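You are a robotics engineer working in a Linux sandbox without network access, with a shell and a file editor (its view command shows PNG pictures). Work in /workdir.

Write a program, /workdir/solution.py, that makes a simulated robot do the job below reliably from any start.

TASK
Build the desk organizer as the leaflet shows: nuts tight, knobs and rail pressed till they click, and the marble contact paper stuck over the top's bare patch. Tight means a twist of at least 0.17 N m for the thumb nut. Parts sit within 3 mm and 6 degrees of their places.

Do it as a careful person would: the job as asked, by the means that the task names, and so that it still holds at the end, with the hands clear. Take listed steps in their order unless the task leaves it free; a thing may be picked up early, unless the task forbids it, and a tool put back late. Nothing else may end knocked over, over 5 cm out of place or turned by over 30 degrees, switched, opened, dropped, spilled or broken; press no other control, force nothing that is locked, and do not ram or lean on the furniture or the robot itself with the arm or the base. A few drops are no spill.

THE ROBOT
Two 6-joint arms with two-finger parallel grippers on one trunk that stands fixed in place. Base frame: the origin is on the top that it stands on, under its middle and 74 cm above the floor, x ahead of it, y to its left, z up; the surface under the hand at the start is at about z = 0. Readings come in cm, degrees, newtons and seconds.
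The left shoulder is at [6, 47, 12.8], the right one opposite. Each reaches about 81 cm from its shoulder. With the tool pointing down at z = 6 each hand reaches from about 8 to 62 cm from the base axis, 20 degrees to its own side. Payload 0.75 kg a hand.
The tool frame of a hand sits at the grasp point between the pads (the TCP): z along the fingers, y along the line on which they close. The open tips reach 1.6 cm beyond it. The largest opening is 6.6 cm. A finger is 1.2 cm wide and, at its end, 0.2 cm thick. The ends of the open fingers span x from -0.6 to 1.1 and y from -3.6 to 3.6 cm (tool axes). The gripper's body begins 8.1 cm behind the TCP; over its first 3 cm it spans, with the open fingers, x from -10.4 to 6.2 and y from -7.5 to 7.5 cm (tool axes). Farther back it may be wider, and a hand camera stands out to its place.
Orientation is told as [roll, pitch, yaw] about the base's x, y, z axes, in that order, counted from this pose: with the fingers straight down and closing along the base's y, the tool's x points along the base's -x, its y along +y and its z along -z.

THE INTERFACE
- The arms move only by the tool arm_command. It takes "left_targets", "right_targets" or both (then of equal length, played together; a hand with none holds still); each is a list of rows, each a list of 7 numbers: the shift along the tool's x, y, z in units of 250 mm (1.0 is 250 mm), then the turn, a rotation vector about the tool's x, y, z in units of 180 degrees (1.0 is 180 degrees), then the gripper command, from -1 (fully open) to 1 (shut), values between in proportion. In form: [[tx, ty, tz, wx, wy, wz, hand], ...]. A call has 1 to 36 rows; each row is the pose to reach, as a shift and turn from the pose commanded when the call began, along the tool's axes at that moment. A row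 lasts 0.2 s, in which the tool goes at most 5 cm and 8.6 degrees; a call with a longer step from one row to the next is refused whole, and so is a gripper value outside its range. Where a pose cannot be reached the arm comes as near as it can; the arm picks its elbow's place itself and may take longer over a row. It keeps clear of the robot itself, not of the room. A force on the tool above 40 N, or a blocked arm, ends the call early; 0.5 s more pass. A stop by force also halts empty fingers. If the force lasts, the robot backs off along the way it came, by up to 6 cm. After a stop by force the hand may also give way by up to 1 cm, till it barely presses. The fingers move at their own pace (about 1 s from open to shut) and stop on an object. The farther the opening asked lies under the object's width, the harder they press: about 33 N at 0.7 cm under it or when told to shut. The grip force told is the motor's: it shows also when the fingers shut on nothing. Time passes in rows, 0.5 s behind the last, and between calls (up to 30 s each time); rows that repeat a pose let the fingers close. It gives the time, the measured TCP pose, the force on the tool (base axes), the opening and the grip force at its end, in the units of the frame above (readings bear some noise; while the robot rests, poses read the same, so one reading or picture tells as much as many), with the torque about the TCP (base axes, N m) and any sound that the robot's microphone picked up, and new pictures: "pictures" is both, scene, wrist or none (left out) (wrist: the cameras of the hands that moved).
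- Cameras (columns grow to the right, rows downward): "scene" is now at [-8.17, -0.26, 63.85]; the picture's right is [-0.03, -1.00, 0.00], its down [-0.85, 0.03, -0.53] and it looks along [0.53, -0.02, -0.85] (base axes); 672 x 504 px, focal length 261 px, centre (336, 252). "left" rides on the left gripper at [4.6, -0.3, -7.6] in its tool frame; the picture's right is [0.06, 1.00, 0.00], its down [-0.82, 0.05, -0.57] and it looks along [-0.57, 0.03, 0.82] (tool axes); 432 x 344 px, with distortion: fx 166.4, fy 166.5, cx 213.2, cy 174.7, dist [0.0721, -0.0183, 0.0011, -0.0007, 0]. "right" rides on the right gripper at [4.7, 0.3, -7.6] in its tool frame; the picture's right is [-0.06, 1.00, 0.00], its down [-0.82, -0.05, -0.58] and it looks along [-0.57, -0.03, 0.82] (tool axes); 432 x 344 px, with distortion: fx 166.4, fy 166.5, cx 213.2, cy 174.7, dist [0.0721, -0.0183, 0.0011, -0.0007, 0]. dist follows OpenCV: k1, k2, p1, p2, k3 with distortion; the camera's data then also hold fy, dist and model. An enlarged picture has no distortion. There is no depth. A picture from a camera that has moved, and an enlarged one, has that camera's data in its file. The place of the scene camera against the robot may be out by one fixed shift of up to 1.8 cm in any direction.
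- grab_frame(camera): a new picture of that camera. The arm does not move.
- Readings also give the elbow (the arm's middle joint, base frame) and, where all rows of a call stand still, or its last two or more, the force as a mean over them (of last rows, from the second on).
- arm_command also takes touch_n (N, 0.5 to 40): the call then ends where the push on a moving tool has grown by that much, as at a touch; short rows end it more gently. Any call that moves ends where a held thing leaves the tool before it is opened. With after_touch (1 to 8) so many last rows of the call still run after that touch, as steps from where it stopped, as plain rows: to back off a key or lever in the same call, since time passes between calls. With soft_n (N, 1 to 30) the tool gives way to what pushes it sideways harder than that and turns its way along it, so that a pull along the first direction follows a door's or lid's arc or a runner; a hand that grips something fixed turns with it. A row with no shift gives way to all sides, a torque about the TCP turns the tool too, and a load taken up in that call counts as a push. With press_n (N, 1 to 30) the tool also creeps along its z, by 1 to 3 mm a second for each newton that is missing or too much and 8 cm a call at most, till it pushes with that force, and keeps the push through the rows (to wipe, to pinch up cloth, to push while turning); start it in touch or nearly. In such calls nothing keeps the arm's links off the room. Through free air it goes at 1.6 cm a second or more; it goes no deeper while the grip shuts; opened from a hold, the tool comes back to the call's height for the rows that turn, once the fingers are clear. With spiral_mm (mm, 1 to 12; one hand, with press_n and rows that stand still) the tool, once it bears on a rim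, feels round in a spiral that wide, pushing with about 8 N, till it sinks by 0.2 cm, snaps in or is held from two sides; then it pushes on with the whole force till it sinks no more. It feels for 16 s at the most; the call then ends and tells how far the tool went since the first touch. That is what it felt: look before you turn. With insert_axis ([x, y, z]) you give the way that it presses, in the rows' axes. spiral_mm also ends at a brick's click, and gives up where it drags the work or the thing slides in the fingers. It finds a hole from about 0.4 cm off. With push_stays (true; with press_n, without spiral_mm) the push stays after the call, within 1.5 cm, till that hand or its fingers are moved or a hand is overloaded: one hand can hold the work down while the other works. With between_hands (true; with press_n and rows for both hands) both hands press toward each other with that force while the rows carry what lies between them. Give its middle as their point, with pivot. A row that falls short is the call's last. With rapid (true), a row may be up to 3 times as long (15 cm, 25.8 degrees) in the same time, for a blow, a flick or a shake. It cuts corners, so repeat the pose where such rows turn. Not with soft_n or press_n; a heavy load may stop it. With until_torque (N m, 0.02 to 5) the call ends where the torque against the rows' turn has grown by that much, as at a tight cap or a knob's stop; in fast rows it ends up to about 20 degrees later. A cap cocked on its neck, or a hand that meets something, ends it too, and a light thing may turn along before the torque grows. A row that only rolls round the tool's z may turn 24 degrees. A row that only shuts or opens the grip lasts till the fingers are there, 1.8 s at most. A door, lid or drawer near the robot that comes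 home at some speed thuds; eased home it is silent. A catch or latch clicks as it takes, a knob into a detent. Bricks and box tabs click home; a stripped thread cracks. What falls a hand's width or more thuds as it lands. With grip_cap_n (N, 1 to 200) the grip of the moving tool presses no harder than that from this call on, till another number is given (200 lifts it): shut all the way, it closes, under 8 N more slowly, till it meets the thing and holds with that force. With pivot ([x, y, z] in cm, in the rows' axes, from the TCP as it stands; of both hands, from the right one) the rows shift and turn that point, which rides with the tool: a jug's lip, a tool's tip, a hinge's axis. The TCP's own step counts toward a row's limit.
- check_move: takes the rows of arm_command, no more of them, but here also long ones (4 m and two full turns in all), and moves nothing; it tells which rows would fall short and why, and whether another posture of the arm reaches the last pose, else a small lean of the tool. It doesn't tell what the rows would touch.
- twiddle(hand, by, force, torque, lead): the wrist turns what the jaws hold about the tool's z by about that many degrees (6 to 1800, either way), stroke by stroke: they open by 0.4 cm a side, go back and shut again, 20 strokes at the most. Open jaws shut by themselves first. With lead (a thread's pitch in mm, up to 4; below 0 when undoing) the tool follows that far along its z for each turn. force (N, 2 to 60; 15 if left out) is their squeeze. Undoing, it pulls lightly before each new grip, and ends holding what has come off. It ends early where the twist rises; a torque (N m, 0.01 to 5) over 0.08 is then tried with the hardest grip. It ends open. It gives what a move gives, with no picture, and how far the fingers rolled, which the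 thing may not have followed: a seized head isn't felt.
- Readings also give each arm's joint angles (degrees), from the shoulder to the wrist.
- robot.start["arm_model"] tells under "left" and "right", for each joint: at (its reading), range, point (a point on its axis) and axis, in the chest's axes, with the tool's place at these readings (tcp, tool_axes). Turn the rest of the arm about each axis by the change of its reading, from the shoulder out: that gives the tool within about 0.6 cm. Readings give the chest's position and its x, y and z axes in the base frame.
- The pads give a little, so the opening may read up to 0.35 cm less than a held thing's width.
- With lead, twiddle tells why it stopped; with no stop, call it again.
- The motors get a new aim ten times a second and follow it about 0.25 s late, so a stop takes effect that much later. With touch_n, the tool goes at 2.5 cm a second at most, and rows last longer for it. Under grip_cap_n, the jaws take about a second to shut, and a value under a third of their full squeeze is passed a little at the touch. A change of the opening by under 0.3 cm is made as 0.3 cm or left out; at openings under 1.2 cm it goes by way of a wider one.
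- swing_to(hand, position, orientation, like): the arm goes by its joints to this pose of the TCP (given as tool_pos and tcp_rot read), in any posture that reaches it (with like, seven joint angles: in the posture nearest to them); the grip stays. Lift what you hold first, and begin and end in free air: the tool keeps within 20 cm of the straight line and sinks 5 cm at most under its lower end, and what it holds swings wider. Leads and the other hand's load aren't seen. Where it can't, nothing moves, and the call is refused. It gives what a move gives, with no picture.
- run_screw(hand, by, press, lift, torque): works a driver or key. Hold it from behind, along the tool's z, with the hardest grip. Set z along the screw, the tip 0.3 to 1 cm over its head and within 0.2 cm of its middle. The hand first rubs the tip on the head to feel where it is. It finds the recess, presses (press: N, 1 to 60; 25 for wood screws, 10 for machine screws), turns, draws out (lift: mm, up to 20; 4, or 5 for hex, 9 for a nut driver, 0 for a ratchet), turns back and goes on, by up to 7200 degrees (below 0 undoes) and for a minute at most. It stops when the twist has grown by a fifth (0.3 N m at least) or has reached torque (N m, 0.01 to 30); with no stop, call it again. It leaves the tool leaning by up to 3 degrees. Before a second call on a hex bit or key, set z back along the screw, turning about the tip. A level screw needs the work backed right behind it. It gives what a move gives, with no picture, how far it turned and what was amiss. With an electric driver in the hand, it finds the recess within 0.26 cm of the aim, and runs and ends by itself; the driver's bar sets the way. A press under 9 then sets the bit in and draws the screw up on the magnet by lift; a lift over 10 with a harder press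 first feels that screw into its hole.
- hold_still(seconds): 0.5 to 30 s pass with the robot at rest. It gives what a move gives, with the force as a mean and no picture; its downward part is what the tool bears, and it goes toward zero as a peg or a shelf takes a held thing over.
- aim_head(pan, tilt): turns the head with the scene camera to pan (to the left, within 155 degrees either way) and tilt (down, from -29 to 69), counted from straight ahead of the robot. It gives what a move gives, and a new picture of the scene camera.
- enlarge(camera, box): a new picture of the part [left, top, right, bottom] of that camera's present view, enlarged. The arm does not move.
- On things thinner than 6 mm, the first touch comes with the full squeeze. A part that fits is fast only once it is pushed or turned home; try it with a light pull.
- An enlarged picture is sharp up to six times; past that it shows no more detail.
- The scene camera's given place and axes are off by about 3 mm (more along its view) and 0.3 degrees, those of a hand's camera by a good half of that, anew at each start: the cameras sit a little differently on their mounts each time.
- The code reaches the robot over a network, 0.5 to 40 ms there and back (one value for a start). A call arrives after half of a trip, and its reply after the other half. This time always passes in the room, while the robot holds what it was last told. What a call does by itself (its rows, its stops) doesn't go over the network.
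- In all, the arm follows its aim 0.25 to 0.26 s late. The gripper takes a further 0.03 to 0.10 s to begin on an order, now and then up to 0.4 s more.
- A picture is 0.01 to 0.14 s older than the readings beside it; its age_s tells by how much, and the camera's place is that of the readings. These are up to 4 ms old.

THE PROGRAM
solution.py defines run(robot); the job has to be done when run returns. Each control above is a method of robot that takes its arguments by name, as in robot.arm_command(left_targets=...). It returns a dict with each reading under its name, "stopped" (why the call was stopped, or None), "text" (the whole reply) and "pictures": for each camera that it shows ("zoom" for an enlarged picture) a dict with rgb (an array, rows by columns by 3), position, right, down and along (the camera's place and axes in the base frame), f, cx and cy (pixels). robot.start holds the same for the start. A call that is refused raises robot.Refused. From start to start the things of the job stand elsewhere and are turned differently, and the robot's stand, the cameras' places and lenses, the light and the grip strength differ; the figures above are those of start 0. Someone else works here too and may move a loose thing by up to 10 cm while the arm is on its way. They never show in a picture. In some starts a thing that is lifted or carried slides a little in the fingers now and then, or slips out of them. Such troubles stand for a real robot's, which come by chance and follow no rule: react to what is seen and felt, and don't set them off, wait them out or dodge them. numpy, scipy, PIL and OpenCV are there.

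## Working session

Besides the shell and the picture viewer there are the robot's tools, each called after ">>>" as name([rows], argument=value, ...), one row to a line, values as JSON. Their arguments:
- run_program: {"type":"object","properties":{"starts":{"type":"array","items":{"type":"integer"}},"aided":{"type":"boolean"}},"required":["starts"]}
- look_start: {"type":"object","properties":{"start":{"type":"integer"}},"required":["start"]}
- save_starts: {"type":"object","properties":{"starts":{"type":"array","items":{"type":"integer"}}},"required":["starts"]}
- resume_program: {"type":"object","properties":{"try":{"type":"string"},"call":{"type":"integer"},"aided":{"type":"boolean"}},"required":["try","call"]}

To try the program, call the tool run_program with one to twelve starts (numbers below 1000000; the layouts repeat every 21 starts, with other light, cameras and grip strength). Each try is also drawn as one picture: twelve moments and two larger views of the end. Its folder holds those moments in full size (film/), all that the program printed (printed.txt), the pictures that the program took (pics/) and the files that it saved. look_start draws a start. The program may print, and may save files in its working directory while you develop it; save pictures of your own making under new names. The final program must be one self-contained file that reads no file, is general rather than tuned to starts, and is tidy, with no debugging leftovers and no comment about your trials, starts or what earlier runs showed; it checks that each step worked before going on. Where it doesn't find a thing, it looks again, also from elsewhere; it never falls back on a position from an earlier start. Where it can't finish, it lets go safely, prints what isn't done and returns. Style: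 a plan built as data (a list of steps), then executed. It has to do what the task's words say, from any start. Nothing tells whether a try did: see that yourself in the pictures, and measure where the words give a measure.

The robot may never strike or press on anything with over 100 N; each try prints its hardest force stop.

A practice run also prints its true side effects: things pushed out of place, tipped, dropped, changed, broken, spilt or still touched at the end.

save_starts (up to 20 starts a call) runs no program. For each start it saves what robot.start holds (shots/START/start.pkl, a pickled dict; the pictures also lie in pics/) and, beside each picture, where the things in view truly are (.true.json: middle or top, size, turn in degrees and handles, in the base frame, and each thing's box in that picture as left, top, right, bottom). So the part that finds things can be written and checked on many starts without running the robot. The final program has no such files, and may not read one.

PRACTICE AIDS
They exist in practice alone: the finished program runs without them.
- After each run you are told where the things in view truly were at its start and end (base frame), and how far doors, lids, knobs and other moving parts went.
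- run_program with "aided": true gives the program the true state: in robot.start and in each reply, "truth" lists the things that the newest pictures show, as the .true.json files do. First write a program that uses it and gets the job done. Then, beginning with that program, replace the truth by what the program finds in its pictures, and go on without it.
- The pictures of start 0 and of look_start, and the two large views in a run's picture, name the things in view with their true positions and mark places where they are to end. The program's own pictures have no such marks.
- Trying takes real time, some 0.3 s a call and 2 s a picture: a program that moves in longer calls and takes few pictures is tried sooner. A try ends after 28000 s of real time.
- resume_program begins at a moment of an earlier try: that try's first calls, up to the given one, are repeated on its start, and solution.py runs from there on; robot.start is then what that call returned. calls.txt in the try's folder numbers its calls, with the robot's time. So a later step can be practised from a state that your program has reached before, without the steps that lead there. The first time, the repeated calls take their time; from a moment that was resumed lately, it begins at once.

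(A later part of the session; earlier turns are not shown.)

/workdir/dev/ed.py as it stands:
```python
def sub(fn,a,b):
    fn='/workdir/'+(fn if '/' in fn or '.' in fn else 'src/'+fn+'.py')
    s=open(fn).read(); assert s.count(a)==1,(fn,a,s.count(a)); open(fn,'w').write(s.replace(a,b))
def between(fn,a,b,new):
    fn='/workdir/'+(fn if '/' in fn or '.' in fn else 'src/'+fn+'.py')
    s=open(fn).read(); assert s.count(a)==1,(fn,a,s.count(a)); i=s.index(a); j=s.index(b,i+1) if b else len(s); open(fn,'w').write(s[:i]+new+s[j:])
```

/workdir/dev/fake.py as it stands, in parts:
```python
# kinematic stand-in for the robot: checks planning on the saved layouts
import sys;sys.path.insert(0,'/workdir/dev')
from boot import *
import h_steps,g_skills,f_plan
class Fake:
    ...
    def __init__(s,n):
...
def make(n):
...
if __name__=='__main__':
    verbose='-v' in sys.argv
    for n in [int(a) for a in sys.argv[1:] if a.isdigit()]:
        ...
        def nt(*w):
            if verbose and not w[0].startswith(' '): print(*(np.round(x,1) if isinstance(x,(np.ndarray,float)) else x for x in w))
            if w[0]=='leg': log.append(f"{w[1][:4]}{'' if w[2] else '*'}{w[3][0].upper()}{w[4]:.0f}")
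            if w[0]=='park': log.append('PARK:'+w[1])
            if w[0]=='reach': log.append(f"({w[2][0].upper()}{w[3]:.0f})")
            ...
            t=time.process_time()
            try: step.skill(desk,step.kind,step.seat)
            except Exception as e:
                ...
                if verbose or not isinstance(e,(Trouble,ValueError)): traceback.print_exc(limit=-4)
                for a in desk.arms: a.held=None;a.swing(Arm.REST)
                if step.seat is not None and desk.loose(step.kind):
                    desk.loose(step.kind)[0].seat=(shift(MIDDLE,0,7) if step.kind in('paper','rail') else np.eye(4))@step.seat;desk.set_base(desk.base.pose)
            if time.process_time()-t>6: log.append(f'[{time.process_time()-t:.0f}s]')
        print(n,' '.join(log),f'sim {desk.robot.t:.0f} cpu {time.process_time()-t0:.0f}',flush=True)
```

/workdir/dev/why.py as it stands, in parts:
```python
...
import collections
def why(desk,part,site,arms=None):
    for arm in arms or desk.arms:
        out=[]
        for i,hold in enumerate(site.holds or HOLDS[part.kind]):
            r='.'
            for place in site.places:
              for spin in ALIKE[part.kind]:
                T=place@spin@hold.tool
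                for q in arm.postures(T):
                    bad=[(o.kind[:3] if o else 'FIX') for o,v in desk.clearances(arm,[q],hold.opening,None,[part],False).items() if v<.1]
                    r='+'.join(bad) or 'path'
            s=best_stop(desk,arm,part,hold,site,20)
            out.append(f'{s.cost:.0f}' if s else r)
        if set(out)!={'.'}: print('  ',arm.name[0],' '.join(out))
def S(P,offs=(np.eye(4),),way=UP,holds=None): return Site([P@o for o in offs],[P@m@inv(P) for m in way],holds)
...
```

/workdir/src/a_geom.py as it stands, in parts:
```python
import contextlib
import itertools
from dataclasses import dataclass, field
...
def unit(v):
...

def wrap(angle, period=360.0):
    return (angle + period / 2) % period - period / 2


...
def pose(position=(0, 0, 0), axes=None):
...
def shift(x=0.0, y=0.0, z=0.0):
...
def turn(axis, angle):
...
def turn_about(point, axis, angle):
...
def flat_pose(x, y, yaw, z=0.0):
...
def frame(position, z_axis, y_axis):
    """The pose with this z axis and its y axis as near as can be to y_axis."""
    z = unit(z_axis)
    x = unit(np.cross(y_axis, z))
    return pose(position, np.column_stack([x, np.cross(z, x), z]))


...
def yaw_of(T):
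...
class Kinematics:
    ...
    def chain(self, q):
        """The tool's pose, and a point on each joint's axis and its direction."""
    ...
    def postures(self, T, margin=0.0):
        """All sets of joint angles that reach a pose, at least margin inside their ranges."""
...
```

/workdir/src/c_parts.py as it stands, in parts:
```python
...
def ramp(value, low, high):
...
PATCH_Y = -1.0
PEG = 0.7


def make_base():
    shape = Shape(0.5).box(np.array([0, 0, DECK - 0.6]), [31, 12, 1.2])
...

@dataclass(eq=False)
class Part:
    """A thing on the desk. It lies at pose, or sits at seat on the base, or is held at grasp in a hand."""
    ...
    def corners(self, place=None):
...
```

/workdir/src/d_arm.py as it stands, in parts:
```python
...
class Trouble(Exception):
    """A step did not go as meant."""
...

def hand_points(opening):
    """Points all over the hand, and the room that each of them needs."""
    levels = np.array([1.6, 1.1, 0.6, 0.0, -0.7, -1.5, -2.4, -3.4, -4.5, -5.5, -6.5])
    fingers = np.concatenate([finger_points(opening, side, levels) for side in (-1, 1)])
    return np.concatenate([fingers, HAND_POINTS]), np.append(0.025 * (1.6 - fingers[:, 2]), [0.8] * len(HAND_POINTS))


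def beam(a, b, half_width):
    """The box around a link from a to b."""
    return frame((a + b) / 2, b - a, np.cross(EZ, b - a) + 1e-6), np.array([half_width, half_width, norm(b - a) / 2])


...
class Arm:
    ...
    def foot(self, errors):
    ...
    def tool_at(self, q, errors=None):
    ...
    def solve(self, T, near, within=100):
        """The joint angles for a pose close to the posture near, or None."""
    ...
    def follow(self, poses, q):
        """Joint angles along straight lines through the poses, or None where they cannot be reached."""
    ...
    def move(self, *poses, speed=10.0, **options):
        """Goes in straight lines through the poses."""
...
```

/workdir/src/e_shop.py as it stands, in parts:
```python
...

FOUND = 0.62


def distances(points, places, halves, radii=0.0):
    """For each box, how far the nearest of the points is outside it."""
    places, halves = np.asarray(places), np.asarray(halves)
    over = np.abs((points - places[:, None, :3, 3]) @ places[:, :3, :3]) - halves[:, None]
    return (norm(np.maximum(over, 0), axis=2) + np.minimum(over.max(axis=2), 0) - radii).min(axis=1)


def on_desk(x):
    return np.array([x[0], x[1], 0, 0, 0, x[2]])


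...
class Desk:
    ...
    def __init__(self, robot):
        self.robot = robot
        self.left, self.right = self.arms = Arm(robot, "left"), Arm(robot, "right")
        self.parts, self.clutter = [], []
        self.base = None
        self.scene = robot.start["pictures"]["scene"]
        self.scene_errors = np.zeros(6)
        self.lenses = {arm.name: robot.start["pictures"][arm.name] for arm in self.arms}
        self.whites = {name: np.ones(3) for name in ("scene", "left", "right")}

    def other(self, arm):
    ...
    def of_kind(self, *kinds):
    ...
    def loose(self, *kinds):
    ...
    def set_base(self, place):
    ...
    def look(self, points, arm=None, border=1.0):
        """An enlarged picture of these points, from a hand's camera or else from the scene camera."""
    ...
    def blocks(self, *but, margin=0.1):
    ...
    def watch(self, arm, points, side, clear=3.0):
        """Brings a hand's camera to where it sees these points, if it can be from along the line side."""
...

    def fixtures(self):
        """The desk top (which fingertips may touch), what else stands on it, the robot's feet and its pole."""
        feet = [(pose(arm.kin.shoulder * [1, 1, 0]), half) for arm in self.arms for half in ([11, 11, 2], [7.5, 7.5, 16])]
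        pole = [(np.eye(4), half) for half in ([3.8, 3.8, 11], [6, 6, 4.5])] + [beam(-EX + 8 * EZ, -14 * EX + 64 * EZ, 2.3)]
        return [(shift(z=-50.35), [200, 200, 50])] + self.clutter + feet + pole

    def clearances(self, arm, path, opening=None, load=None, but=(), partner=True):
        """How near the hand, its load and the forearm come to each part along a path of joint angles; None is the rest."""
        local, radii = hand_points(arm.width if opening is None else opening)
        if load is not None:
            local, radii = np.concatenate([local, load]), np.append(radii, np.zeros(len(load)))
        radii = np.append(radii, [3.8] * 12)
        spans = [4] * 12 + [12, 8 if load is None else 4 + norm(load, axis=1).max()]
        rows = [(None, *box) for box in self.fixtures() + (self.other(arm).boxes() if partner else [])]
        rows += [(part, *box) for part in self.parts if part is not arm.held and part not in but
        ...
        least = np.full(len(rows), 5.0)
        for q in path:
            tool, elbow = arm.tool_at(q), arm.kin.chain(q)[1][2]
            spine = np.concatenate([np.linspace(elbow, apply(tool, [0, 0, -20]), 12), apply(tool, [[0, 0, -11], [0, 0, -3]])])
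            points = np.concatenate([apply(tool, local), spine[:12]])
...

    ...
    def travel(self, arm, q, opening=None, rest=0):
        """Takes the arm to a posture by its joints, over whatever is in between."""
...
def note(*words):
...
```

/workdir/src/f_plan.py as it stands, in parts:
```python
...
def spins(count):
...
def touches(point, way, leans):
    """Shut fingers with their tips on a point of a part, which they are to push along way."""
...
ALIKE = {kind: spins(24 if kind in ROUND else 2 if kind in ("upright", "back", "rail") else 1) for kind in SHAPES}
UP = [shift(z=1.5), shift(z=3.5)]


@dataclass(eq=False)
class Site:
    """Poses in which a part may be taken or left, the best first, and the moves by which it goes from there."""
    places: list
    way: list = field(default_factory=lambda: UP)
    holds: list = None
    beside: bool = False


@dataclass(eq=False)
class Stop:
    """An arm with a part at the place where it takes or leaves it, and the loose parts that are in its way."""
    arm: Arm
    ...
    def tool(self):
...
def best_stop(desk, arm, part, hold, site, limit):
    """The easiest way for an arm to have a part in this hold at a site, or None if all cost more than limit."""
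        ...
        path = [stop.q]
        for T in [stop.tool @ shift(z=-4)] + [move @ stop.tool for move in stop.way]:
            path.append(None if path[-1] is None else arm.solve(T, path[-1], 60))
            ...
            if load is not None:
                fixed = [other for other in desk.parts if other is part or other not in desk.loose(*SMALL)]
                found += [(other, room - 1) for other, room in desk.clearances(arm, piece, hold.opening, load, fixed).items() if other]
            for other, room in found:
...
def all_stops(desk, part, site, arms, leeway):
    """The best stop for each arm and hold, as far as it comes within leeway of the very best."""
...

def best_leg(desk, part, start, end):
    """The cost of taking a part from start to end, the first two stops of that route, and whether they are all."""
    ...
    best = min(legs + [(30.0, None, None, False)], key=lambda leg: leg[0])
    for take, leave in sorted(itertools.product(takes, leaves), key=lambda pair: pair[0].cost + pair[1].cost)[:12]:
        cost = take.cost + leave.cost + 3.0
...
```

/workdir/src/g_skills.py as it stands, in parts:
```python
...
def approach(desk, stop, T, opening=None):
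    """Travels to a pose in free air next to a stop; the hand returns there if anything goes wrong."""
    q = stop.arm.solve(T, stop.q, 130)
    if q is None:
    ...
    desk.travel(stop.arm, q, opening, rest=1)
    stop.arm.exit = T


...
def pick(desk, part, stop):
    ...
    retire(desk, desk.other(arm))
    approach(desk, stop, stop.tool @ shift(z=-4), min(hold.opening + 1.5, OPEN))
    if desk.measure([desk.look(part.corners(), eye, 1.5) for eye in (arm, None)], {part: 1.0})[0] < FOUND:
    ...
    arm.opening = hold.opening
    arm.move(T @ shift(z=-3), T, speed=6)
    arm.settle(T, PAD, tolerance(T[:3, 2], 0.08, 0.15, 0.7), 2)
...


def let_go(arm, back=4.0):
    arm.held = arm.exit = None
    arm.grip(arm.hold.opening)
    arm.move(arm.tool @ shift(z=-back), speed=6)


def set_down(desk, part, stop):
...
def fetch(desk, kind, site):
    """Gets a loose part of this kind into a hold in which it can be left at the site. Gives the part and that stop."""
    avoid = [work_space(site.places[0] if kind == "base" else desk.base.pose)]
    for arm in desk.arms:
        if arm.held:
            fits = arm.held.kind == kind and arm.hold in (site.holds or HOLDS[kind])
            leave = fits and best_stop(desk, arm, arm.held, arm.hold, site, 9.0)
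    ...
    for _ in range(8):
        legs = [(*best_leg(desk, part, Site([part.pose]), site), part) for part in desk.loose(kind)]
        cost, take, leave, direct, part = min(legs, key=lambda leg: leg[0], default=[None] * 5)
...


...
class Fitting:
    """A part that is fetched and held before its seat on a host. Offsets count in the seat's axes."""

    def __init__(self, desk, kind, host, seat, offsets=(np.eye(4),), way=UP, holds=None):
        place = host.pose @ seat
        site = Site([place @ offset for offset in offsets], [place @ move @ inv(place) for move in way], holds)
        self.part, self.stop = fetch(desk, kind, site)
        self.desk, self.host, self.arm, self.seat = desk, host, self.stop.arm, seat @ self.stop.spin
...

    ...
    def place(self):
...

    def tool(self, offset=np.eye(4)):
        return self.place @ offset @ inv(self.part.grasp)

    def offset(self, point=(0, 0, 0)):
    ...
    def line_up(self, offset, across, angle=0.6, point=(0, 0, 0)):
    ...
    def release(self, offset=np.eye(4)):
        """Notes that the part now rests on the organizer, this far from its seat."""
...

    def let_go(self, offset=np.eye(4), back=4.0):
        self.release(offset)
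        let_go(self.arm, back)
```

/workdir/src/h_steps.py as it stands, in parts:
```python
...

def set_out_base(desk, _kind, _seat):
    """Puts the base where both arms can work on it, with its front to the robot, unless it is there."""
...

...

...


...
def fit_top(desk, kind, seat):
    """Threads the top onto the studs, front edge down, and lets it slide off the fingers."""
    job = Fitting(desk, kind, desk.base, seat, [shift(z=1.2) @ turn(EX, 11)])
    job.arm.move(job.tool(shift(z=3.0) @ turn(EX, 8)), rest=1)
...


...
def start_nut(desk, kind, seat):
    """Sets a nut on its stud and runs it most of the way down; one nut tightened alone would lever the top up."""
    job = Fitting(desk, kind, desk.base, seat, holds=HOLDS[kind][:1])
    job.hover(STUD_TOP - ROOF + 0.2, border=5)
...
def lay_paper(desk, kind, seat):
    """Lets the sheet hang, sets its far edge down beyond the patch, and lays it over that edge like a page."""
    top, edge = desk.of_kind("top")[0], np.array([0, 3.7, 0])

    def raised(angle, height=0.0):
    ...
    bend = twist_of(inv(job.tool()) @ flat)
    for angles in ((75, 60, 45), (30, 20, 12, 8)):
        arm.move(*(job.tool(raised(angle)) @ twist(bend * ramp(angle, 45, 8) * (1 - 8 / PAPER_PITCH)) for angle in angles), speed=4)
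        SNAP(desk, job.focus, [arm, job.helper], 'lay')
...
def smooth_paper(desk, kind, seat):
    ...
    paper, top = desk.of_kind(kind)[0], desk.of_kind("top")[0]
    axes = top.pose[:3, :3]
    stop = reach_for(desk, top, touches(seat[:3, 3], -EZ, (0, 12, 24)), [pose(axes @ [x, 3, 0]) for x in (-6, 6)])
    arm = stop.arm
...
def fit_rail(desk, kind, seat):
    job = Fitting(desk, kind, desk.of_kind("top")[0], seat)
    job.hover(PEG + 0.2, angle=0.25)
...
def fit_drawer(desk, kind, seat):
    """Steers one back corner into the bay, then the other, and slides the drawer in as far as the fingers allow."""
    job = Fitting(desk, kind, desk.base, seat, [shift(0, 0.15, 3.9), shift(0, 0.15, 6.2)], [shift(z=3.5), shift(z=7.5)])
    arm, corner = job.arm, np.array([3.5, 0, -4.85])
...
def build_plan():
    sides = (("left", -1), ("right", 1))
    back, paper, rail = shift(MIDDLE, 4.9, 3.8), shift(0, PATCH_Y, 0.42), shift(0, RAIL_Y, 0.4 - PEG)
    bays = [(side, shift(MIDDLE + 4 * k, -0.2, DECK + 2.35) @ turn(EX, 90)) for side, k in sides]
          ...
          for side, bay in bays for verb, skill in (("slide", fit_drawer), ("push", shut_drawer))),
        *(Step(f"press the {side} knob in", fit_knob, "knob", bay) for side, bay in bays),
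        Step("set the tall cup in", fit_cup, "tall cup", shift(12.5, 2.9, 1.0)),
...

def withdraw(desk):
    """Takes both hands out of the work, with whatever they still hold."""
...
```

```bash
cd /workdir && python3 - <<'E'
import sys;sys.path.insert(0,'/workdir/dev')
from ed import *
sub('c_parts','PEG = 0.7\n','PEG = 0.7\nTOP_SEAT = shift(MIDDLE, 0, ROOF - 0.4)\nPAPER_EDGE = np.array([0, 3.7, 0])\n')
sub('f_plan','''UP = [shift(z=1.5), shift(z=3.5)]
''','''UP = [shift(z=1.5), shift(z=3.5)]


def page(angle, height=0.0):
    """The paper turned up about its far edge."""
    return shift(z=height) @ turn_about(PAPER_EDGE, EX, -angle)


# Where, counted from its seat, a part is let go, and the moves by which it comes there.
ENTRIES = {
    "top": ([shift(z=1.2) @ turn(EX, 11)], UP),
    "paper": ([shift(z=1.8)], [page(15, 1), page(30, 1), page(45, 2)]),
    "drawer": ([shift(0, 0.15, 3.9), shift(0, 0.15, 6.2)], [shift(z=3.5), shift(z=7.5)]),
}
''')
sub('f_plan','''@dataclass(eq=False)
class Stop:''','''def seat_site(kind, place):
    offsets, way = ENTRIES.get(kind, (spins(1), UP))
    return Site([place @ offset for offset in offsets], [place @ move @ inv(place) for move in way],
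                HOLDS[kind][:1 if kind == "nut" else None])


@dataclass(eq=False)
class Stop:''')
sub('f_plan','[stop.tool @ shift(z=-4)] + [move @ stop.tool for move in stop.way]','[stop.tool @ shift(z=-3)] + [move @ stop.tool for move in stop.way]')
between('f_plan','def best_leg(','    for take, leave in sorted(','''def direct_leg(desk, part, takes, end):
    """The cost of the best way from one of the takes straight to the end, and its two stops."""
    best = (25.0, None, None)
    for take in takes:
        leave = best_stop(desk, take.arm, part, take.hold, end, best[0] - take.cost - 0.15)
        if leave:
            best = (take.cost + leave.cost, take, leave)
    return best


def best_leg(desk, part, end):
    """The cost of taking a part to the end, the first two stops of that route, and whether they are all."""
    takes = all_stops(desk, part, Site([part.pose]), desk.arms, 9.0)
    best = (*direct_leg(desk, part, takes, end), True)
    leaves = all_stops(desk, part, end, desk.arms, 2.5) if best[0] > 4 and part.kind in (*SMALL, "base") else []
''')
between('g_skills','    def __init__(self, desk, kind, host','        self.part, self.stop =','''    def __init__(self, desk, kind, host, seat):
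        site = seat_site(kind, host.pose @ seat)
''')
sub('g_skills','best_leg(desk, part, Site([part.pose]), site)','best_leg(desk, part, site)')
sub('g_skills','arm.hold in (site.holds or HOLDS[kind])','arm.hold in site.holds')
sub('g_skills','def let_go(arm, back=4.0)','def let_go(arm)');sub('g_skills','shift(z=-back)','shift(z=-3)')
sub('g_skills','''offset=np.eye(4), back=4.0):
        self.release(offset)
        let_go(self.arm, back)''','''offset=np.eye(4)):
        self.release(offset)
        let_go(self.arm)''')
between('g_skills','    q = stop.arm.solve(T','    stop.arm.exit','''    path = stop.arm.follow([T], stop.q)
    if path is None:
        raise Trouble(f"the {stop.arm.name} arm does not reach that far")
    desk.travel(stop.arm, path[-1], opening, rest=1)
''')
sub('g_skills','approach(desk, stop, stop.tool @ shift(z=-4),','approach(desk, stop, stop.tool @ shift(z=-8 if part is desk.base else -3.5),')
sub('g_skills','    arm.move(arm.tool @ shift(z=-3), speed=6)','    arm.move(arm.tool @ shift(z=-8 if arm.hold in HOLDS["base"] else -3), speed=6)')
between('h_steps','def set_out_base','    for arm in desk.arms:','''def best_base_pose(desk):
    """Where the base had best stand so that the arms can bring every part to it."""
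    model = copy.copy(desk)
    model.base, roof = Part("base", desk.base.pose), Part("top", np.eye(4), TOP_SEAT)
    model.parts = furniture = desk.of_kind("rack", "stand", "block")
    places, halves = zip(*model.blocks(), *desk.fixtures()[1:])
    jobs = [(step, part, all_stops(model, part, Site([part.pose]), desk.arms, 9.0))
            for step in PLAN if step.skill in (fit_wall, fit_top, lay_paper, fit_rail) for part in desk.of_kind(step.kind)[:1]]

    def guess(T):
        room = distances(desk.base.corners(T), places, halves).min()
        return norm([(T[0, 3] - 30) / 5, (T[1, 3] - 1) / 8]) + 2 * ramp(room, 2.5, 0) ** 2 + 30 * (room < 0.7)

    def trial(T):
        model.parts = [*furniture, model.base, roof]
        model.set_base(T)
        knobs = [all_stops(model, Part("knob", np.eye(4)), seat_site("knob", T @ step.seat), desk.arms, 0.0)
                 for step in PLAN if step.skill is fit_knob]
        costs = [stops[0].cost if stops else 25 for stops in knobs]
        for step, part, takes in jobs:
            model.parts = [*furniture, model.base] + [roof] * (step.kind not in PANELS)
            costs.append(min(direct_leg(model, part, takes, seat_site(step.kind, T @ step.seat))[0], 9 if step.kind == "rail" else 25))
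        note('trial', T[:2, 3], yaw_of(T), np.array(costs))
        return sum(costs) + (0 if T is desk.base.pose else 4 + guess(T) / 2)

    options = [(trial(desk.base.pose), desk.base.pose)]
    for yaw in (-90, -75, -60, -45) if options[0][0] > 21 else ():
        T = min((flat_pose(x, y, yaw) for x in range(18, 35) for y in range(-12, 9)), key=guess)
        options.append((trial(T), T))
    return min(options, key=lambda option: option[0])[1]


def set_out_base(desk, kind, _seat):
    target = best_base_pose(desk)
    if target is not desk.base.pose:
        set_down(desk, *fetch(desk, kind, seat_site(kind, target)))
''')
sub('a_geom','import itertools','import copy\nimport itertools')
sub('h_steps',', [shift(z=1.2) @ turn(EX, 11)])',')')
sub('h_steps',', holds=HOLDS[kind][:1])',')')
between('h_steps','    top, edge = ','    flat = ','''    job = Fitting(desk, kind, desk.of_kind("top")[0], inv(TOP_SEAT) @ seat)
    arm = job.arm
    arm.move(job.tool(page(65, 1.5)), rest=2)
    job.watch(job.part.corners(page(65, 0.5)), job.place[:3, 1])
    job.eyes = [job.helper, None] if job.helper in job.eyes else [None]
    for doubt in (1.2, 0.4):
        job.look(doubt)
        job.line_up(page(65, 0.5), 0.05, 0.3, PAPER_EDGE)
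''')
sub('h_steps','((75, 60, 45)','((65, 55, 45)');sub('h_steps','job.tool(raised(angle))','job.tool(page(angle))')
sub('h_steps','''    axes = top.pose[:3, :3]
''','''    axes, seat = top.pose[:3, :3], inv(TOP_SEAT) @ seat
''')
sub('h_steps','desk.of_kind("top")[0], seat)','desk.of_kind("top")[0], inv(TOP_SEAT) @ seat)')
sub('h_steps',', [shift(0, 0.15, 3.9), shift(0, 0.15, 6.2)], [shift(z=3.5), shift(z=7.5)])',')')
sub('h_steps','shift(0, PATCH_Y, 0.42), shift(0, RAIL_Y, 0.4 - PEG)','shift(MIDDLE, PATCH_Y, ROOF), shift(MIDDLE, RAIL_Y, ROOF - PEG)')
sub('h_steps','fit_knob, "knob", bay)','fit_knob, "knob", bay @ shift(z=4.85 - PEG))')
sub('h_steps','def withdraw(','PLAN = build_plan()\n\n\ndef withdraw(')
sub('dev/fake.py',"(shift(MIDDLE,0,7) if step.kind in('paper','rail') else np.eye(4))@step.seat","step.seat")
sub('dev/fake.py',"            if w[0]=='park'","            if w[0]=='trial': log.append(f'<{w[1][0]:.0f},{w[1][1]:.0f},{w[2]:.0f}:{w[3].sum():.0f}>')\n            if w[0]=='park'")
E
cd dev; python3 -m cProfile -s cumtime fake.py 2 2>&1 | cut -c1-600 | head -60 | awk 'NR<8{print;next}{print $1,$2,$4,$6}'
```

```text
2 <27,2,-90:34> <29,1,-90:11> <27,-1,-75:13> <24,-2,-60:12> <23,-4,-45:9> baseR8 PARK:nut baseR4 PARK:short cup baseR0 [27s] upriL1 upriL0 upriL2 backL2 topL0 (L3) nutR1 nutL1 (L0) (R0) papeR7 PARK:drawer papeR3 (L1) 
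   !!press the paper down: Trouble('the left arm does not reach that far')
 railL0 draw*R5 drawR1 [8s] (R2) draw*R5 drawR1 (R2) knobR2 (L0) knobR3 (L0) tallR0 shorR3 sim 667 cpu 67
         35382098 function calls (35366206 primitive calls) in 67.238 seconds

   Ordered by: cumulative time

ncalls tottime cumtime filename:lineno(function)
393/1 0.007 67.252 {built-in
1 0.001 67.252 fake.py:1(<module>)
8299 1.007 50.879 f_plan.py:117(best_stop)
22671 2.157 48.518 e_shop.py:264(clearances)
62 0.029 39.690 f_plan.py:150(all_stops)
16 0.001 32.035 g_skills.py:82(fetch)
15 0.000 29.502 g_skills.py:146(__init__)
1 0.000 26.934 h_steps.py:40(set_out_base)
28 0.004 26.017 f_plan.py:189(best_leg)
1 0.000 21.039 h_steps.py:8(best_base_pose)
5 0.001 18.079 h_steps.py:21(trial)
67287 5.235 16.015 e_shop.py:11(distances)
2 0.000 11.565 h_steps.py:225(fit_drawer)
959357 11.294 11.294 {method
84 0.032 9.546 e_shop.py:288(travel)
42349 0.425 9.412 d_arm.py:40(beam)
63 0.007 8.806 f_plan.py:179(direct_leg)
3182 0.096 8.497 e_shop.py:285(room)
77202 2.835 7.943 a_geom.py:137(chain)
60807 0.362 7.639 d_arm.py:96(postures)
140136 2.238 7.366 numeric.py:1556(cross)
50 0.001 7.339 g_skills.py:8(approach)
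208709 0.140 7.126 {method
9835 0.416 7.061 d_arm.py:123(boxes)
208709 0.079 6.986 _methods.py:41(_amax)
4 0.000 6.939 h_steps.py:50(fit_wall)
47235 0.280 6.755 a_geom.py:67(frame)
674386 1.129 6.458 a_geom.py:30(rotation)
22679 0.450 6.280 e_shop.py:258(fixtures)
296735 1.837 5.446 _linalg.py:2623(norm)
9835 0.051 5.358 d_arm.py:119(links)
32675 0.167 5.322 d_arm.py:100(solve)
15 0.002 5.286 g_skills.py:164(watch)
15 0.072 5.284 e_shop.py:237(watch)
2 0.000 5.167 h_steps.py:267(fit_knob)
674386 5.144 5.144 {Rodrigues}
22671 0.326 5.030 d_arm.py:33(hand_points)
61485 2.371 4.741 a_geom.py:158(postures)
420750 1.240 4.647 numeric.py:1482(moveaxis)
31121 0.131 4.523 d_arm.py:89(tool_at)
45342 1.214 4.232 d_arm.py:24(finger_points)
8 0.000 3.942 g_skills.py:109(reach_for)
36041 0.055 3.800 a_geom.py:150(forward)
2 0.000 3.625 h_steps.py:138(start_nut)
21 0.000 3.575 fake.py:26(fpick)
21 0.001 3.575 g_skills.py:22(pick)
580984 1.073 3.054 a_geom.py:43(pose)
2 0.000 2.993 h_steps.py:288(fit_cup)
810 1.093 2.881 b_vision.py:62(behind_boxes)
842652 1.809 2.831 numeric.py:1420(normalize_axis_tuple)
91928 0.200 2.673 d_arm.py:86(foot)
7 0.000 2.397 g_skills.py:184(hover)
```

```bash
cd /workdir && python3 - <<'E'
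import sys;sys.path.insert(0,'/workdir/dev')
from ed import *
sub('h_steps','[pose(axes @ [x, 3, 0]) for x in (-6, 6)]','[pose(axes @ [x, 3.5, 1]) for x in (-7.5, 7.5)]')
sub('a_geom','''    x = unit(np.cross(y_axis, z))
    return pose(position, np.column_stack([x, np.cross(z, x), z]))''','''    x = unit(cross(y_axis, z))
    return pose(position, np.column_stack([x, cross(z, x), z]))''')
sub('a_geom','def wrap(','''def cross(a, b):
    return np.array([a[1] * b[2] - a[2] * b[1], a[2] * b[0] - a[0] * b[2], a[0] * b[1] - a[1] * b[0]])


def wrap(''')
sub('a_geom','import itertools','import functools\nimport itertools')
sub('d_arm','np.cross(EZ, b - a)','cross(EZ, b - a)')
sub('d_arm','def hand_points','@functools.lru_cache(maxsize=None)\ndef hand_points')
between('e_shop','    over = np.abs(','\n\ndef on_desk','''    over = np.abs(places[:, :3, :3].transpose(0, 2, 1) @ (points.T - places[:, :3, 3:])) - halves[..., None]
    return (norm(np.maximum(over, 0), axis=1) + np.minimum(over.max(axis=1), 0) - radii).min(axis=1)
''')
between('e_shop','    def fixtures(self)','    def clearances','')
sub('e_shop','''        self.parts, self.clutter = [], []
''','''        self.parts = []
        self.fixtures = [(pose(arm.kin.shoulder * [1, 1, 0]), half) for arm in self.arms for half in ([11, 11, 2], [7.5, 7.5, 16])]
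        self.fixtures += [(np.eye(4), [6, 6, 4.5]), (np.eye(4), [3.8, 3.8, 11]), beam(8 * EZ - EX, 64 * EZ - 14 * EX, 2.3)]
''')
sub('e_shop','FOUND = 0.62\n','FOUND = 0.62\nDESK_TOP = (shift(z=-50.35), [200, 200, 50])\n')
sub('e_shop','in self.fixtures() + (','in [DESK_TOP] + self.fixtures + (')
sub('f_plan','desk.fixtures()[1:]','desk.fixtures');sub('h_steps','desk.fixtures()[1:]','desk.fixtures')
sub('f_plan','''                fixed = [other for other in desk.parts if other is part or other not in desk.loose(*SMALL)]
''','''                fixed = [other for other in desk.parts if other is part or other.seat is not None or other.kind not in SMALL]
''')
sub('f_plan','hold.opening, load, fixed)','hold.opening, load, fixed, False)')
sub('e_shop','''            tool, elbow = arm.tool_at(q), arm.kin.chain(q)[1][2]
''','''            tool, joints, _ = arm.kin.chain(q + arm.errors[:6])
            tool, elbow = arm.foot(arm.errors) @ tool, joints[2]
''')
sub('dev/fake.py',"print(n,' '.join(log)","print(n,' '.join(l for l in log if not (l[-1] in '0123' and not l[-2].isdigit()) and not (l[0]=='(' and l[-2] in '0123'))")
E
cd dev;(timeout 575 python3 fake.py 0 1 3 4 5 6 7 8 9 19 > /tmp/a 2>&1 &  timeout 575 python3 fake.py 10 11 12 13 14 15 16 17 18 > /tmp/b 2>&1; wait); cat /tmp/a /tmp/b
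```

```text
0 <32,1,-87:11> papeR4 drawR5 PARK:knob draw*R4 sim 611 cpu 23
1 <23,3,-12:8> papeR4 draw*R4 [23s] (R6) PARK:tall cup draw*R5 knob*L5 sim 654 cpu 42
3 <32,-2,-88:11> draw*R8 sim 599 cpu 23
4 <32,-11,-90:18> upriR5 topL4 papeR5 drawR6 PARK:short cup draw*R4 
   !!press the right knob in: Trouble('no knob is in sight and within reach')
 sim 579 cpu 18
5 <32,-10,-95:37> <30,-5,-90:13> <30,-5,-75:35> <29,-5,-60:34> <27,-3,-45:10> papeR5 drawR12 PARK:knob drawR8 PARK:knob drawR4 sim 643 cpu 23
6 <32,-6,94:40> <30,-4,-90:11> <30,-4,-75:33> <28,-5,-60:34> <25,1,-45:11> baseR4 PARK:rail [7s] draw*R4 [11s] draw*R4 knobL4 sim 675 cpu 31
7 <28,-2,-91:12> 
   !!start the right nut: Trouble('no nut is in sight and within reach')
 
   !!push the right drawer in: Trouble('the drawer is out of reach')
 
   !!press the right knob in: Trouble('no knob is in sight and within reach')
 sim 493 cpu 17
8 <33,0,-94:34> <30,1,-90:33> <30,1,-75:13> <29,0,-60:14> <28,-3,-45:11> baseR10 PARK:nut baseR6 PARK:knob [9s] papeR4 draw*R4 [7s] drawR4 knob*L5 [7s] knobL4 sim 677 cpu 36
9 <25,4,-106:15> papeL9 draw*R5 sim 620 cpu 16
19 <32,1,-91:10> papeR8 PARK:rail papeR7 
   !!lay the paper over the patch: Trouble('the drawer cannot be put out of the way')
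 sim 566 cpu 20
10 <30,1,-89:12> topL6 
   !!lay the top on: Trouble('the rail cannot be put out of the way')
 papeR5 draw*R8 drawL5 PARK:short cup [13s] draw*R5 
   !!push the right drawer in: Trouble('the drawer is out of reach')
 
   !!press the right knob in: Trouble('no knob is in sight and within reach')
 sim 569 cpu 34
11 <17,11,-90:32> <30,1,-90:11> <30,1,-75:11> <30,1,-60:10> <30,0,-45:9> baseR9 PARK:short cup baseR5 PARK:knob [9s] papeR5 draw*R4 draw*R4 sim 682 cpu 26
12 <34,4,-90:14> topL4 papeR10 PARK:tall cup papeR6 drawR5 PARK:short cup [16s] draw*R5 knobR4 sim 630 cpu 35
13 <28,2,-90:15> papeR9 PARK:drawer papeR5 
   !!push the right drawer in: Trouble('the drawer is out of reach')
 
   !!press the right knob in: Trouble('no knob is in sight and within reach')
 sim 552 cpu 16
14 <31,-4,-90:13> topL5 drawR7 PARK:knob drawR8 PARK:short cup drawR4 sim 611 cpu 23
15 <26,-4,-90:14> topL6 PARK:rail papeR9 PARK:tall cup papeR5 
   !!push the left drawer in: Trouble('the drawer is out of reach')
 
   !!slide the right drawer in: Trouble('no drawer is in sight and within reach')
 
   !!push the right drawer in: Trouble('the drawer is out of reach')
 
   !!press the left knob in: Trouble('no knob is in sight and within reach')
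 
   !!press the right knob in: Trouble('no knob is in sight and within reach')
 sim 470 cpu 21
16 <23,1,86:13> topL4 (L4) papeR7 PARK:drawer draw*R4 sim 649 cpu 16
17 <21,0,102:58> <30,1,-90:11> <30,1,-75:10> <28,-2,-60:12> <27,-6,-45:10> [7s] papeR5 
   !!push the left drawer in: Trouble('the drawer is out of reach')
 
   !!slide the right drawer in: Trouble('no drawer is in sight and within reach')
 
   !!push the right drawer in: Trouble('the drawer is out of reach')
 
   !!press the left knob in: Trouble('no knob is in sight and within reach')
 
   !!press the right knob in: Trouble('no knob is in sight and within reach')
 sim 473 cpu 23
18 <23,6,-129:16> 
   !!lay the top on: Trouble('no top is in sight and within reach')
 papeL7 draw*R4 [9s] 
   !!set the short cup in: Trouble('no short cup is in sight and within reach')
 sim 584 cpu 22
```

```bash
cd /workdir && python3 - <<'E'
import sys;sys.path.insert(0,'/workdir/dev')
from ed import *
sub('h_steps','''    options = [(trial(desk.base.pose), desk.base.pose)]
    for yaw in (-90, -75, -60, -45) if options[0][0] > 21 else ():''','''    options = [(trial(desk.base.pose) + 20 * (abs(wrap(yaw_of(desk.base.pose) + 70)) > 45), desk.base.pose)]
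    for yaw in (-90, -75, -60, -45) if options[0][0] > 16 else ():''')
sub('h_steps','4 + guess(T) / 2)','4 + guess(T) / 2 + abs(yaw_of(T) + 90) / 20)')
sub('dev/fake.py',"                for a in desk.arms: a.held=None","""                if '-w' in sys.argv:
                    import why
                    print(step.name,e,'base',desk.base.pose[:2,3],[(p.kind,p.pose[:3,3].round(),round(yaw_of(p.pose))) for p in desk.loose(*SMALL) if p.kind==step.kind or p.kind in str(e)])
                    for a in LAST[-2:]: print(a[1].kind,a[2].places[0][:3,3]);why.why(*a[:4],short=True)
                    break
                for a in desk.arms: a.held=None""")
sub('dev/fake.py',"    verbose='-v'","""    LAST=[];ras=f_plan.all_stops
    def fas(*a): LAST.append(a);return ras(*a)
    for m in (f_plan,g_skills,h_steps): m.all_stops=fas
    verbose='-v'""")
sub('dev/why.py','site,arms=None)','site,arms=None,short=False)')
sub('dev/why.py',"' '.join(out))","dict(collections.Counter(out)) if short else ' '.join(out))")
E
cd dev;(timeout 575 python3 fake.py -w 4 7 19 1 > /tmp/a 2>&1 &  timeout 575 python3 fake.py -w 10 13 15 18 16 > /tmp/b 2>&1; wait); cat /tmp/a /tmp/b | cut -c1-400
```

```text
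press the right knob in no knob is in sight and within reach base [ 32.2 -10.8] []
knob [50.9 10.5  0. ]
   l {'1': 2, '0': 7, 'FIX+bas+dra+rai+blo+top+bac+upr': 1}
   r {'.': 6, '1': 1, 'blo': 1, '2': 1, 'FIX+blo': 1}
top [32.2 -7.4  7. ]
   r {'0': 24, '1': 21, 'path': 57, '.': 19, '2': 15, 'rai': 7, '3': 1}
4 <32,-11,-90:18> <31,-7,-90:16> <30,-7,-75:16> <27,-9,-60:15> <24,-6,-45:12> upriR5 topL4 papeR5 drawR6 PARK:short cup draw*R4 
   !!press the right knob in: Trouble('no knob is in sight and within reach')
 sim 536 cpu 21
start the right nut no nut is in sight and within reach base [28.3 -1.8] []
back [33.259  1.514  3.8  ]
   l {'FIX+bas+nut+top+upr+upr+rac': 1, 'FIX+bas+nut+top+upr+rac+upr': 1, 'FIX+bas+upr+upr+top+rac': 7, 'FIX+bas+nut+upr+upr+top+rac': 8, 'FIX+bas+nut+upr+upr+top': 3, 'bas+nut+upr+top': 7, 'FIX+bas+upr+upr+top': 6, 'upr+top': 28, 'upr+upr+top': 6, 'top': 46, 'bas+upr+top': 4, '2': 6, 'FIX': 14, '.': 153, 'FIX+bas+rac+upr+upr+top': 1, 'FIX+bas+rac+top+upr+upr': 1, 'FIX+bas+rac+upr+top+upr': 1, 'FI
   r {'.': 155, 'FIX+bas+nut+upr+upr+top': 2, 'bas+nut+upr+top': 1, 'FIX+bas+upr+upr+top': 20, 'upr+top': 36, 'upr+upr+top': 7, 'top': 49, 'bas+upr+top': 13, 'FIX+bas+upr+top': 3, 'FIX+bas+rai+upr+top': 7, 'FIX+bas+rai+top+upr': 3, 'FIX+bas+rai+upr': 8, 'FIX+bas+top+blo': 1, 'FIX+bas+upr+top+blo': 4, 'FIX+top+blo': 4, 'top+blo': 6, 'blo+top': 2, 'blo': 4, 'bas+upr+nut+upr+top': 2, 'FIX+bas+top+upr
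nut [ 19.  -31.8   0. ]
   r {'1': 3, '0': 4, 'FIX': 2}
7 <28,-2,-91:12> 
   !!start the right nut: Trouble('no nut is in sight and within reach')
 sim 170 cpu 9
lay the paper over the patch the drawer cannot be put out of the way base [31.5  0.8] [('drawer', array([ 16., -30.,   5.]), -153), ('drawer', array([ 65., -37.,   5.]), -175)]
paper [ 39.1 -27.4   6. ]
   r {'bas+top+nut': 1, 'bas': 1, '1': 4, '5': 32, 'dra': 3, 'path': 4, '10': 1, '9': 2, '6': 3, '0': 1, 'rai+dra': 1, 'rai': 1}
drawer [ 15.7  -29.5    4.85]
   r {'0': 8, '1': 6, 'FIX': 14, '.': 2, 'FIX+rai': 4, '6': 1, '4': 4, 'rai+pap': 1, 'sta+pap': 2, '5': 1, '2': 1}
19 <32,1,-91:10> papeR8 PARK:rail papeR7 
   !!lay the paper over the patch: Trouble('the drawer cannot be put out of the way')
 sim 277 cpu 11
push the right drawer in the drawer is out of reach base [30.  3.] []
drawer [ 13.5  -10.     4.85]
   l {'.': 26, 'path': 1, '0': 2, '1': 1, '2': 1, 'FIX': 13}
   r {'5': 4, '4': 1, '0': 11, '1': 10, '.': 4, 'FIX': 12, '2': 2}
drawer [23.6   2.4   3.95]
   l {'FIX': 63, '.': 68, 'path': 13}
   r {'FIX': 58, '.': 73, 'path': 12, 'FIX+kno': 1}
1 <23,3,-12:8> <30,3,-90:10> <29,2,-75:11> <26,1,-60:11> <24,-2,-45:10> baseR4 PARK:knob [7s] papeR4 draw*R4 draw*R4 
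   !!push the right drawer in: Trouble('the drawer is out of reach')
 sim 545 cpu 22
lay the top on the rail cannot be put out of the way base [29.7  0.9] [('rail', array([43., 13.,  0.]), 64)]
top [37.7 32.2  6.6]
   l {'0': 52, '1': 1, 'bas': 1}
rail [43.  12.6  0. ]
   l {'FIX': 4, '0': 48, 'FIX+bas+upr+blo+bac': 1, 'FIX+bas+upr+bac+upr': 1, 'FIX+rac+top': 16, 'FIX+top+rac': 8, 'FIX+bas+top+rac': 12, 'FIX+bas+top+upr+rac': 2, 'FIX+bas+bac+upr+top+rac': 4, 'FIX+bas+rac+top+upr': 2, 'FIX+bas+top+bac+upr+rac': 4, 'FIX+bas+top+bac+rac+upr+upr': 2, 'FIX+bas+bac+rac+upr': 4, 'FIX+bas+bac+upr+upr': 16, 'FIX+bas+upr+bac+blo+upr': 2, 'FIX+bas+rac+top': 2, 'FIX+bas+upr
   r {'FIX+bas+upr+bac+upr': 4, 'bac+upr': 4, 'bac': 4, '.': 120, '0': 2, 'upr+bac': 6, 'FIX+bas+upr+blo+bac': 2, '1': 2, 'FIX+bas+kno+kno+pap+upr+sta+blo+bac': 2, 'FIX+kno+pap+kno+sta+blo': 2, 'FIX+bas+sho+bac+upr+upr': 2, 'FIX+bas+sho+bac+upr+upr+upr': 2, 'FIX+bas+bac+upr+upr+upr': 6, 'FIX+bas+bac+upr+upr': 2, 'FIX+bas+kno+upr+bac+kno+blo': 2}
10 <30,1,-89:12> topL6 
   !!lay the top on: Trouble('the rail cannot be put out of the way')
 sim 112 cpu 7
push the right drawer in the drawer is out of reach base [28.   1.7] []
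drawer [ 57.5  -21.6    4.85]
   r {'.': 25, 'path': 1, '0': 3, '1': 9, '2': 2, 'sta': 2, '3': 1, 'FIX': 1}
drawer [21.599  1.1    3.95 ]
   l {'FIX': 68, '.': 73, 'path': 3}
   r {'FIX': 66, '.': 75, 'path': 3}
13 <28,2,-90:15> papeR9 PARK:drawer papeR5 
   !!push the right drawer in: Trouble('the drawer is out of reach')
 sim 479 cpu 13
push the left drawer in the drawer is out of reach base [26.4 -4.1] [('drawer', array([ 36., -50.,   5.]), -129)]
drawer [22.3  3.3  4.1]
   l {'FIX': 14, '.': 6, 'dra': 20, 'FIX+dra': 4}
   r {'.': 12, 'FIX': 9, 'FIX+bas': 1, 'dra': 17, 'top+dra': 1, 'FIX+dra': 4}
drawer [20.    3.3   3.95]
   l {'FIX': 74, '.': 68, 'path': 2}
   r {'FIX': 66, '.': 78}
15 <26,-4,-90:14> topL6 PARK:rail papeR9 PARK:tall cup papeR5 
   !!push the left drawer in: Trouble('the drawer is out of reach')
 sim 431 cpu 15
push the right drawer in the drawer is out of reach base [30.  1.] []
drawer [ 13.5  -11.5    4.85]
   l {'.': 32, '0': 2, '1': 1, '2': 1, 'FIX': 8}
   r {'1': 16, '0': 12, '.': 4, 'FIX': 11, 'path': 1}
drawer [23.6   0.4   3.95]
   l {'FIX': 60, '.': 73, 'path': 11}
   r {'FIX': 60, '.': 73, 'path': 11}
18 <23,6,-129:16> <30,1,-90:11> <30,1,-75:11> <28,-1,-60:12> <26,-4,-45:9> papeR8 PARK:drawer papeR4 draw*R4 draw*R4 
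   !!push the right drawer in: Trouble('the drawer is out of reach')
 sim 533 cpu 23
push the left drawer in the drawer is out of reach base [21. -5.] [('drawer', array([ 45., -20.,   5.]), 0)]
drawer [13.749 -0.641  4.1  ]
   l {'FIX': 24, '.': 16, 'path': 4}
   r {'.': 2, 'FIX': 33, 'FIX+bas+kno': 1, 'path': 6, '2': 2}
drawer [11.757 -1.792  3.95 ]
   l {'.': 100, 'FIX': 44}
   r {'FIX': 80, '.': 63, 'FIX+kno': 1}
16 <23,1,86:13> <23,1,-90:57> <22,-4,-75:59> <21,-5,-60:17> <30,1,-45:9> baseR5 PARK:drawer [8s] papeR8 drawR13 PARK:tall cup drawR9 PARK:short cup drawR5 [7s] 
   !!push the left drawer in: Trouble('the drawer is out of reach')
 sim 493 cpu 23
```

```bash
cd /workdir/dev && cat > t.py <<'E'
from fake import *
desk=make(13);B=desk.base.pose
seat=[s for s in PLAN if s.skill is shut_drawer][1].seat
d=Part('drawer',B@seat@shift(z=6.2),seat@shift(z=6.2));desk.parts=[desk.base,d,Part('top',B@TOP_SEAT,TOP_SEAT)];o=-B[:3,1]
for h in touches([0,-1.3,4.85],-EZ,(40,50,60)):
  for arm in desk.arms:
    T=d.pose@h.tool
    if T[2,2]<-.5:
      for q in arm.postures(T):
        out=[]
        for X in (T,T@shift(z=-3),pose(-6.2*o)@T,pose(2*o)@T):
            p=arm.solve(X,q,60);out.append(None if p is None else {(k.kind if k else 'F'):round(float(v),1) for k,v in desk.clearances(arm,[p],0,None,[d],False).items() if v<.1})
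        print(arm.name,T[:3,2].round(1),q.round(),out)
E
python3 t.py | grep left | head -30
```

```text
left [ 0.8  0.  -0.6] [ 97.  34.  91. -53.  73. 122.] [{'F': -3.0}, {'F': -4.8}, {}, {'F': -4.9}]
left [ 0.8  0.  -0.6] [ 97.  34.  91. 127. -73. -58.] [{'F': -3.0}, {'F': -4.8}, {}, {'F': -4.9}]
left [ 0.8  0.  -0.6] [ 97.  35.  90. -53.  73.  32.] [{'F': -3.1}, {'F': -4.9}, {}, {'F': -5.1}]
left [ 0.8  0.  -0.6] [  97.   35.   90.  127.  -73. -148.] [{'F': -3.1}, {'F': -4.9}, {}, {'F': -5.1}]
left [ 0.8  0.  -0.6] [ 98.  35.  91. -53.  73. -57.] [{'F': -3.9}, {'F': -5.0}, {'F': -1.9}, {'F': -5.0}]
left [ 0.8  0.  -0.6] [ 98.  35.  91. 127. -73. 123.] [{'F': -3.9}, {'F': -5.0}, {'F': -1.9}, {'F': -5.0}]
left [ 0.8  0.  -0.6] [  97.   34.   92.  -53.   72. -147.] [{'F': -3.1}, {'F': -4.7}, {}, {'F': -4.7}]
left [ 0.8  0.  -0.6] [ 97.  34.  92. 127. -72.  33.] [{'F': -3.1}, {'F': -4.7}, {}, {'F': -4.7}]
left [ 0.8  0.3 -0.6] [ 96.  49.  68. -47.  97.  91.] [{'F': -2.4}, {'F': -4.1}, {}, {'F': -4.1}]
left [ 0.8  0.3 -0.6] [ 96.  49.  68. 133. -97. -89.] [{'F': -2.4}, {'F': -4.1}, {}, {'F': -4.1}]
left [ 0.8  0.3 -0.6] [ 96.  49.  67. -47.  97.   1.] [{'F': -2.9}, {'F': -4.2}, {}, {'F': -4.3}]
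left [ 0.8  0.3 -0.6] [ 97.  49.  69. -47.  96. -88.] [{'F': -4.6}, {'F': -4.4}, {'F': -2.6}, {'F': -4.6}]
left [ 0.8  0.3 -0.6] [ 97.  49.  69. 133. -96.  92.] [{'F': -4.6}, {'F': -4.4}, {'F': -2.6}, {'F': -4.6}]
left [ 0.8  0.3 -0.6] [ 96.  48.  70. 133. -96.   2.] [{'F': -2.7}, {'F': -4.2}, {}, {'F': -4.5}]
left [ 0.8 -0.3 -0.6] [ 99.  27. 110. -74.  57. 165.] [{'F': -1.6}, {'F': -2.3}, {}, {'F': -2.6}]
left [ 0.8 -0.3 -0.6] [ 99.  27. 110. 106. -57. -15.] [{'F': -1.6}, {'F': -2.3}, {}, {'F': -2.6}]
left [ 0.8 -0.3 -0.6] [ 99.  28. 109. -74.  57.  75.] [{'F': -2.7}, {'F': -3.8}, {}, {'F': -4.2}]
left [ 0.8 -0.3 -0.6] [  99.   28.  109.  106.  -57. -105.] [{'F': -2.7}, {'F': -3.8}, {}, {'F': -4.2}]
left [ 0.8 -0.3 -0.6] [ 99.  28. 109. -74.  57. -14.] [{'F': -4.2}, {'F': -4.0}, {'F': -2.6}, {'F': -4.1}]
left [ 0.8 -0.3 -0.6] [ 99.  28. 109. 106. -57. 166.] [{'F': -4.2}, {'F': -4.0}, {'F': -2.6}, {'F': -4.1}]
left [ 0.8 -0.3 -0.6] [  99.   27.  111.  -75.   57. -104.] [{'F': -2.7}, {'F': -3.8}, {}, {'F': -4.5}]
left [ 0.8 -0.3 -0.6] [ 99.  27. 111. 105. -57.  76.] [{'F': -2.7}, {'F': -3.8}, {}, {'F': -4.5}]
left [ 0.6  0.  -0.8] [ 94.  31.  91. -44.  68. 115.] [{'F': -0.7}, {'F': -2.0}, {}, {'F': -2.6}]
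left [ 0.6  0.  -0.8] [ 94.  31.  91. 136. -68. -65.] [{'F': -0.7}, {'F': -2.0}, {}, {'F': -2.6}]
left [ 0.6  0.  -0.8] [ 94.  32.  90. -44.  68.  25.] [{'F': -2.0}, {'F': -2.9}, {}, {'F': -4.0}]
left [ 0.6  0.  -0.8] [  94.   32.   90.  136.  -68. -155.] [{'F': -2.0}, {'F': -2.9}, {}, {'F': -4.0}]
left [ 0.6  0.  -0.8] [ 95.  32.  91. -44.  68. -64.] [{'F': -4.1}, {'F': -3.9}, {'F': -1.2}, {'F': -4.4}]
left [ 0.6  0.  -0.8] [ 95.  32.  91. 136. -68. 116.] [{'F': -4.1}, {'F': -3.9}, {'F': -1.2}, {'F': -4.4}]
left [ 0.6  0.  -0.8] [  94.   31.   92.  -44.   68. -155.] [{'F': -2.0}, {'F': -2.9}, {}, {'F': -4.0}]
left [ 0.6  0.  -0.8] [ 94.  31.  92. 136. -68.  25.] [{'F': -2.0}, {'F': -2.9}, {}, {'F': -4.0}]
```

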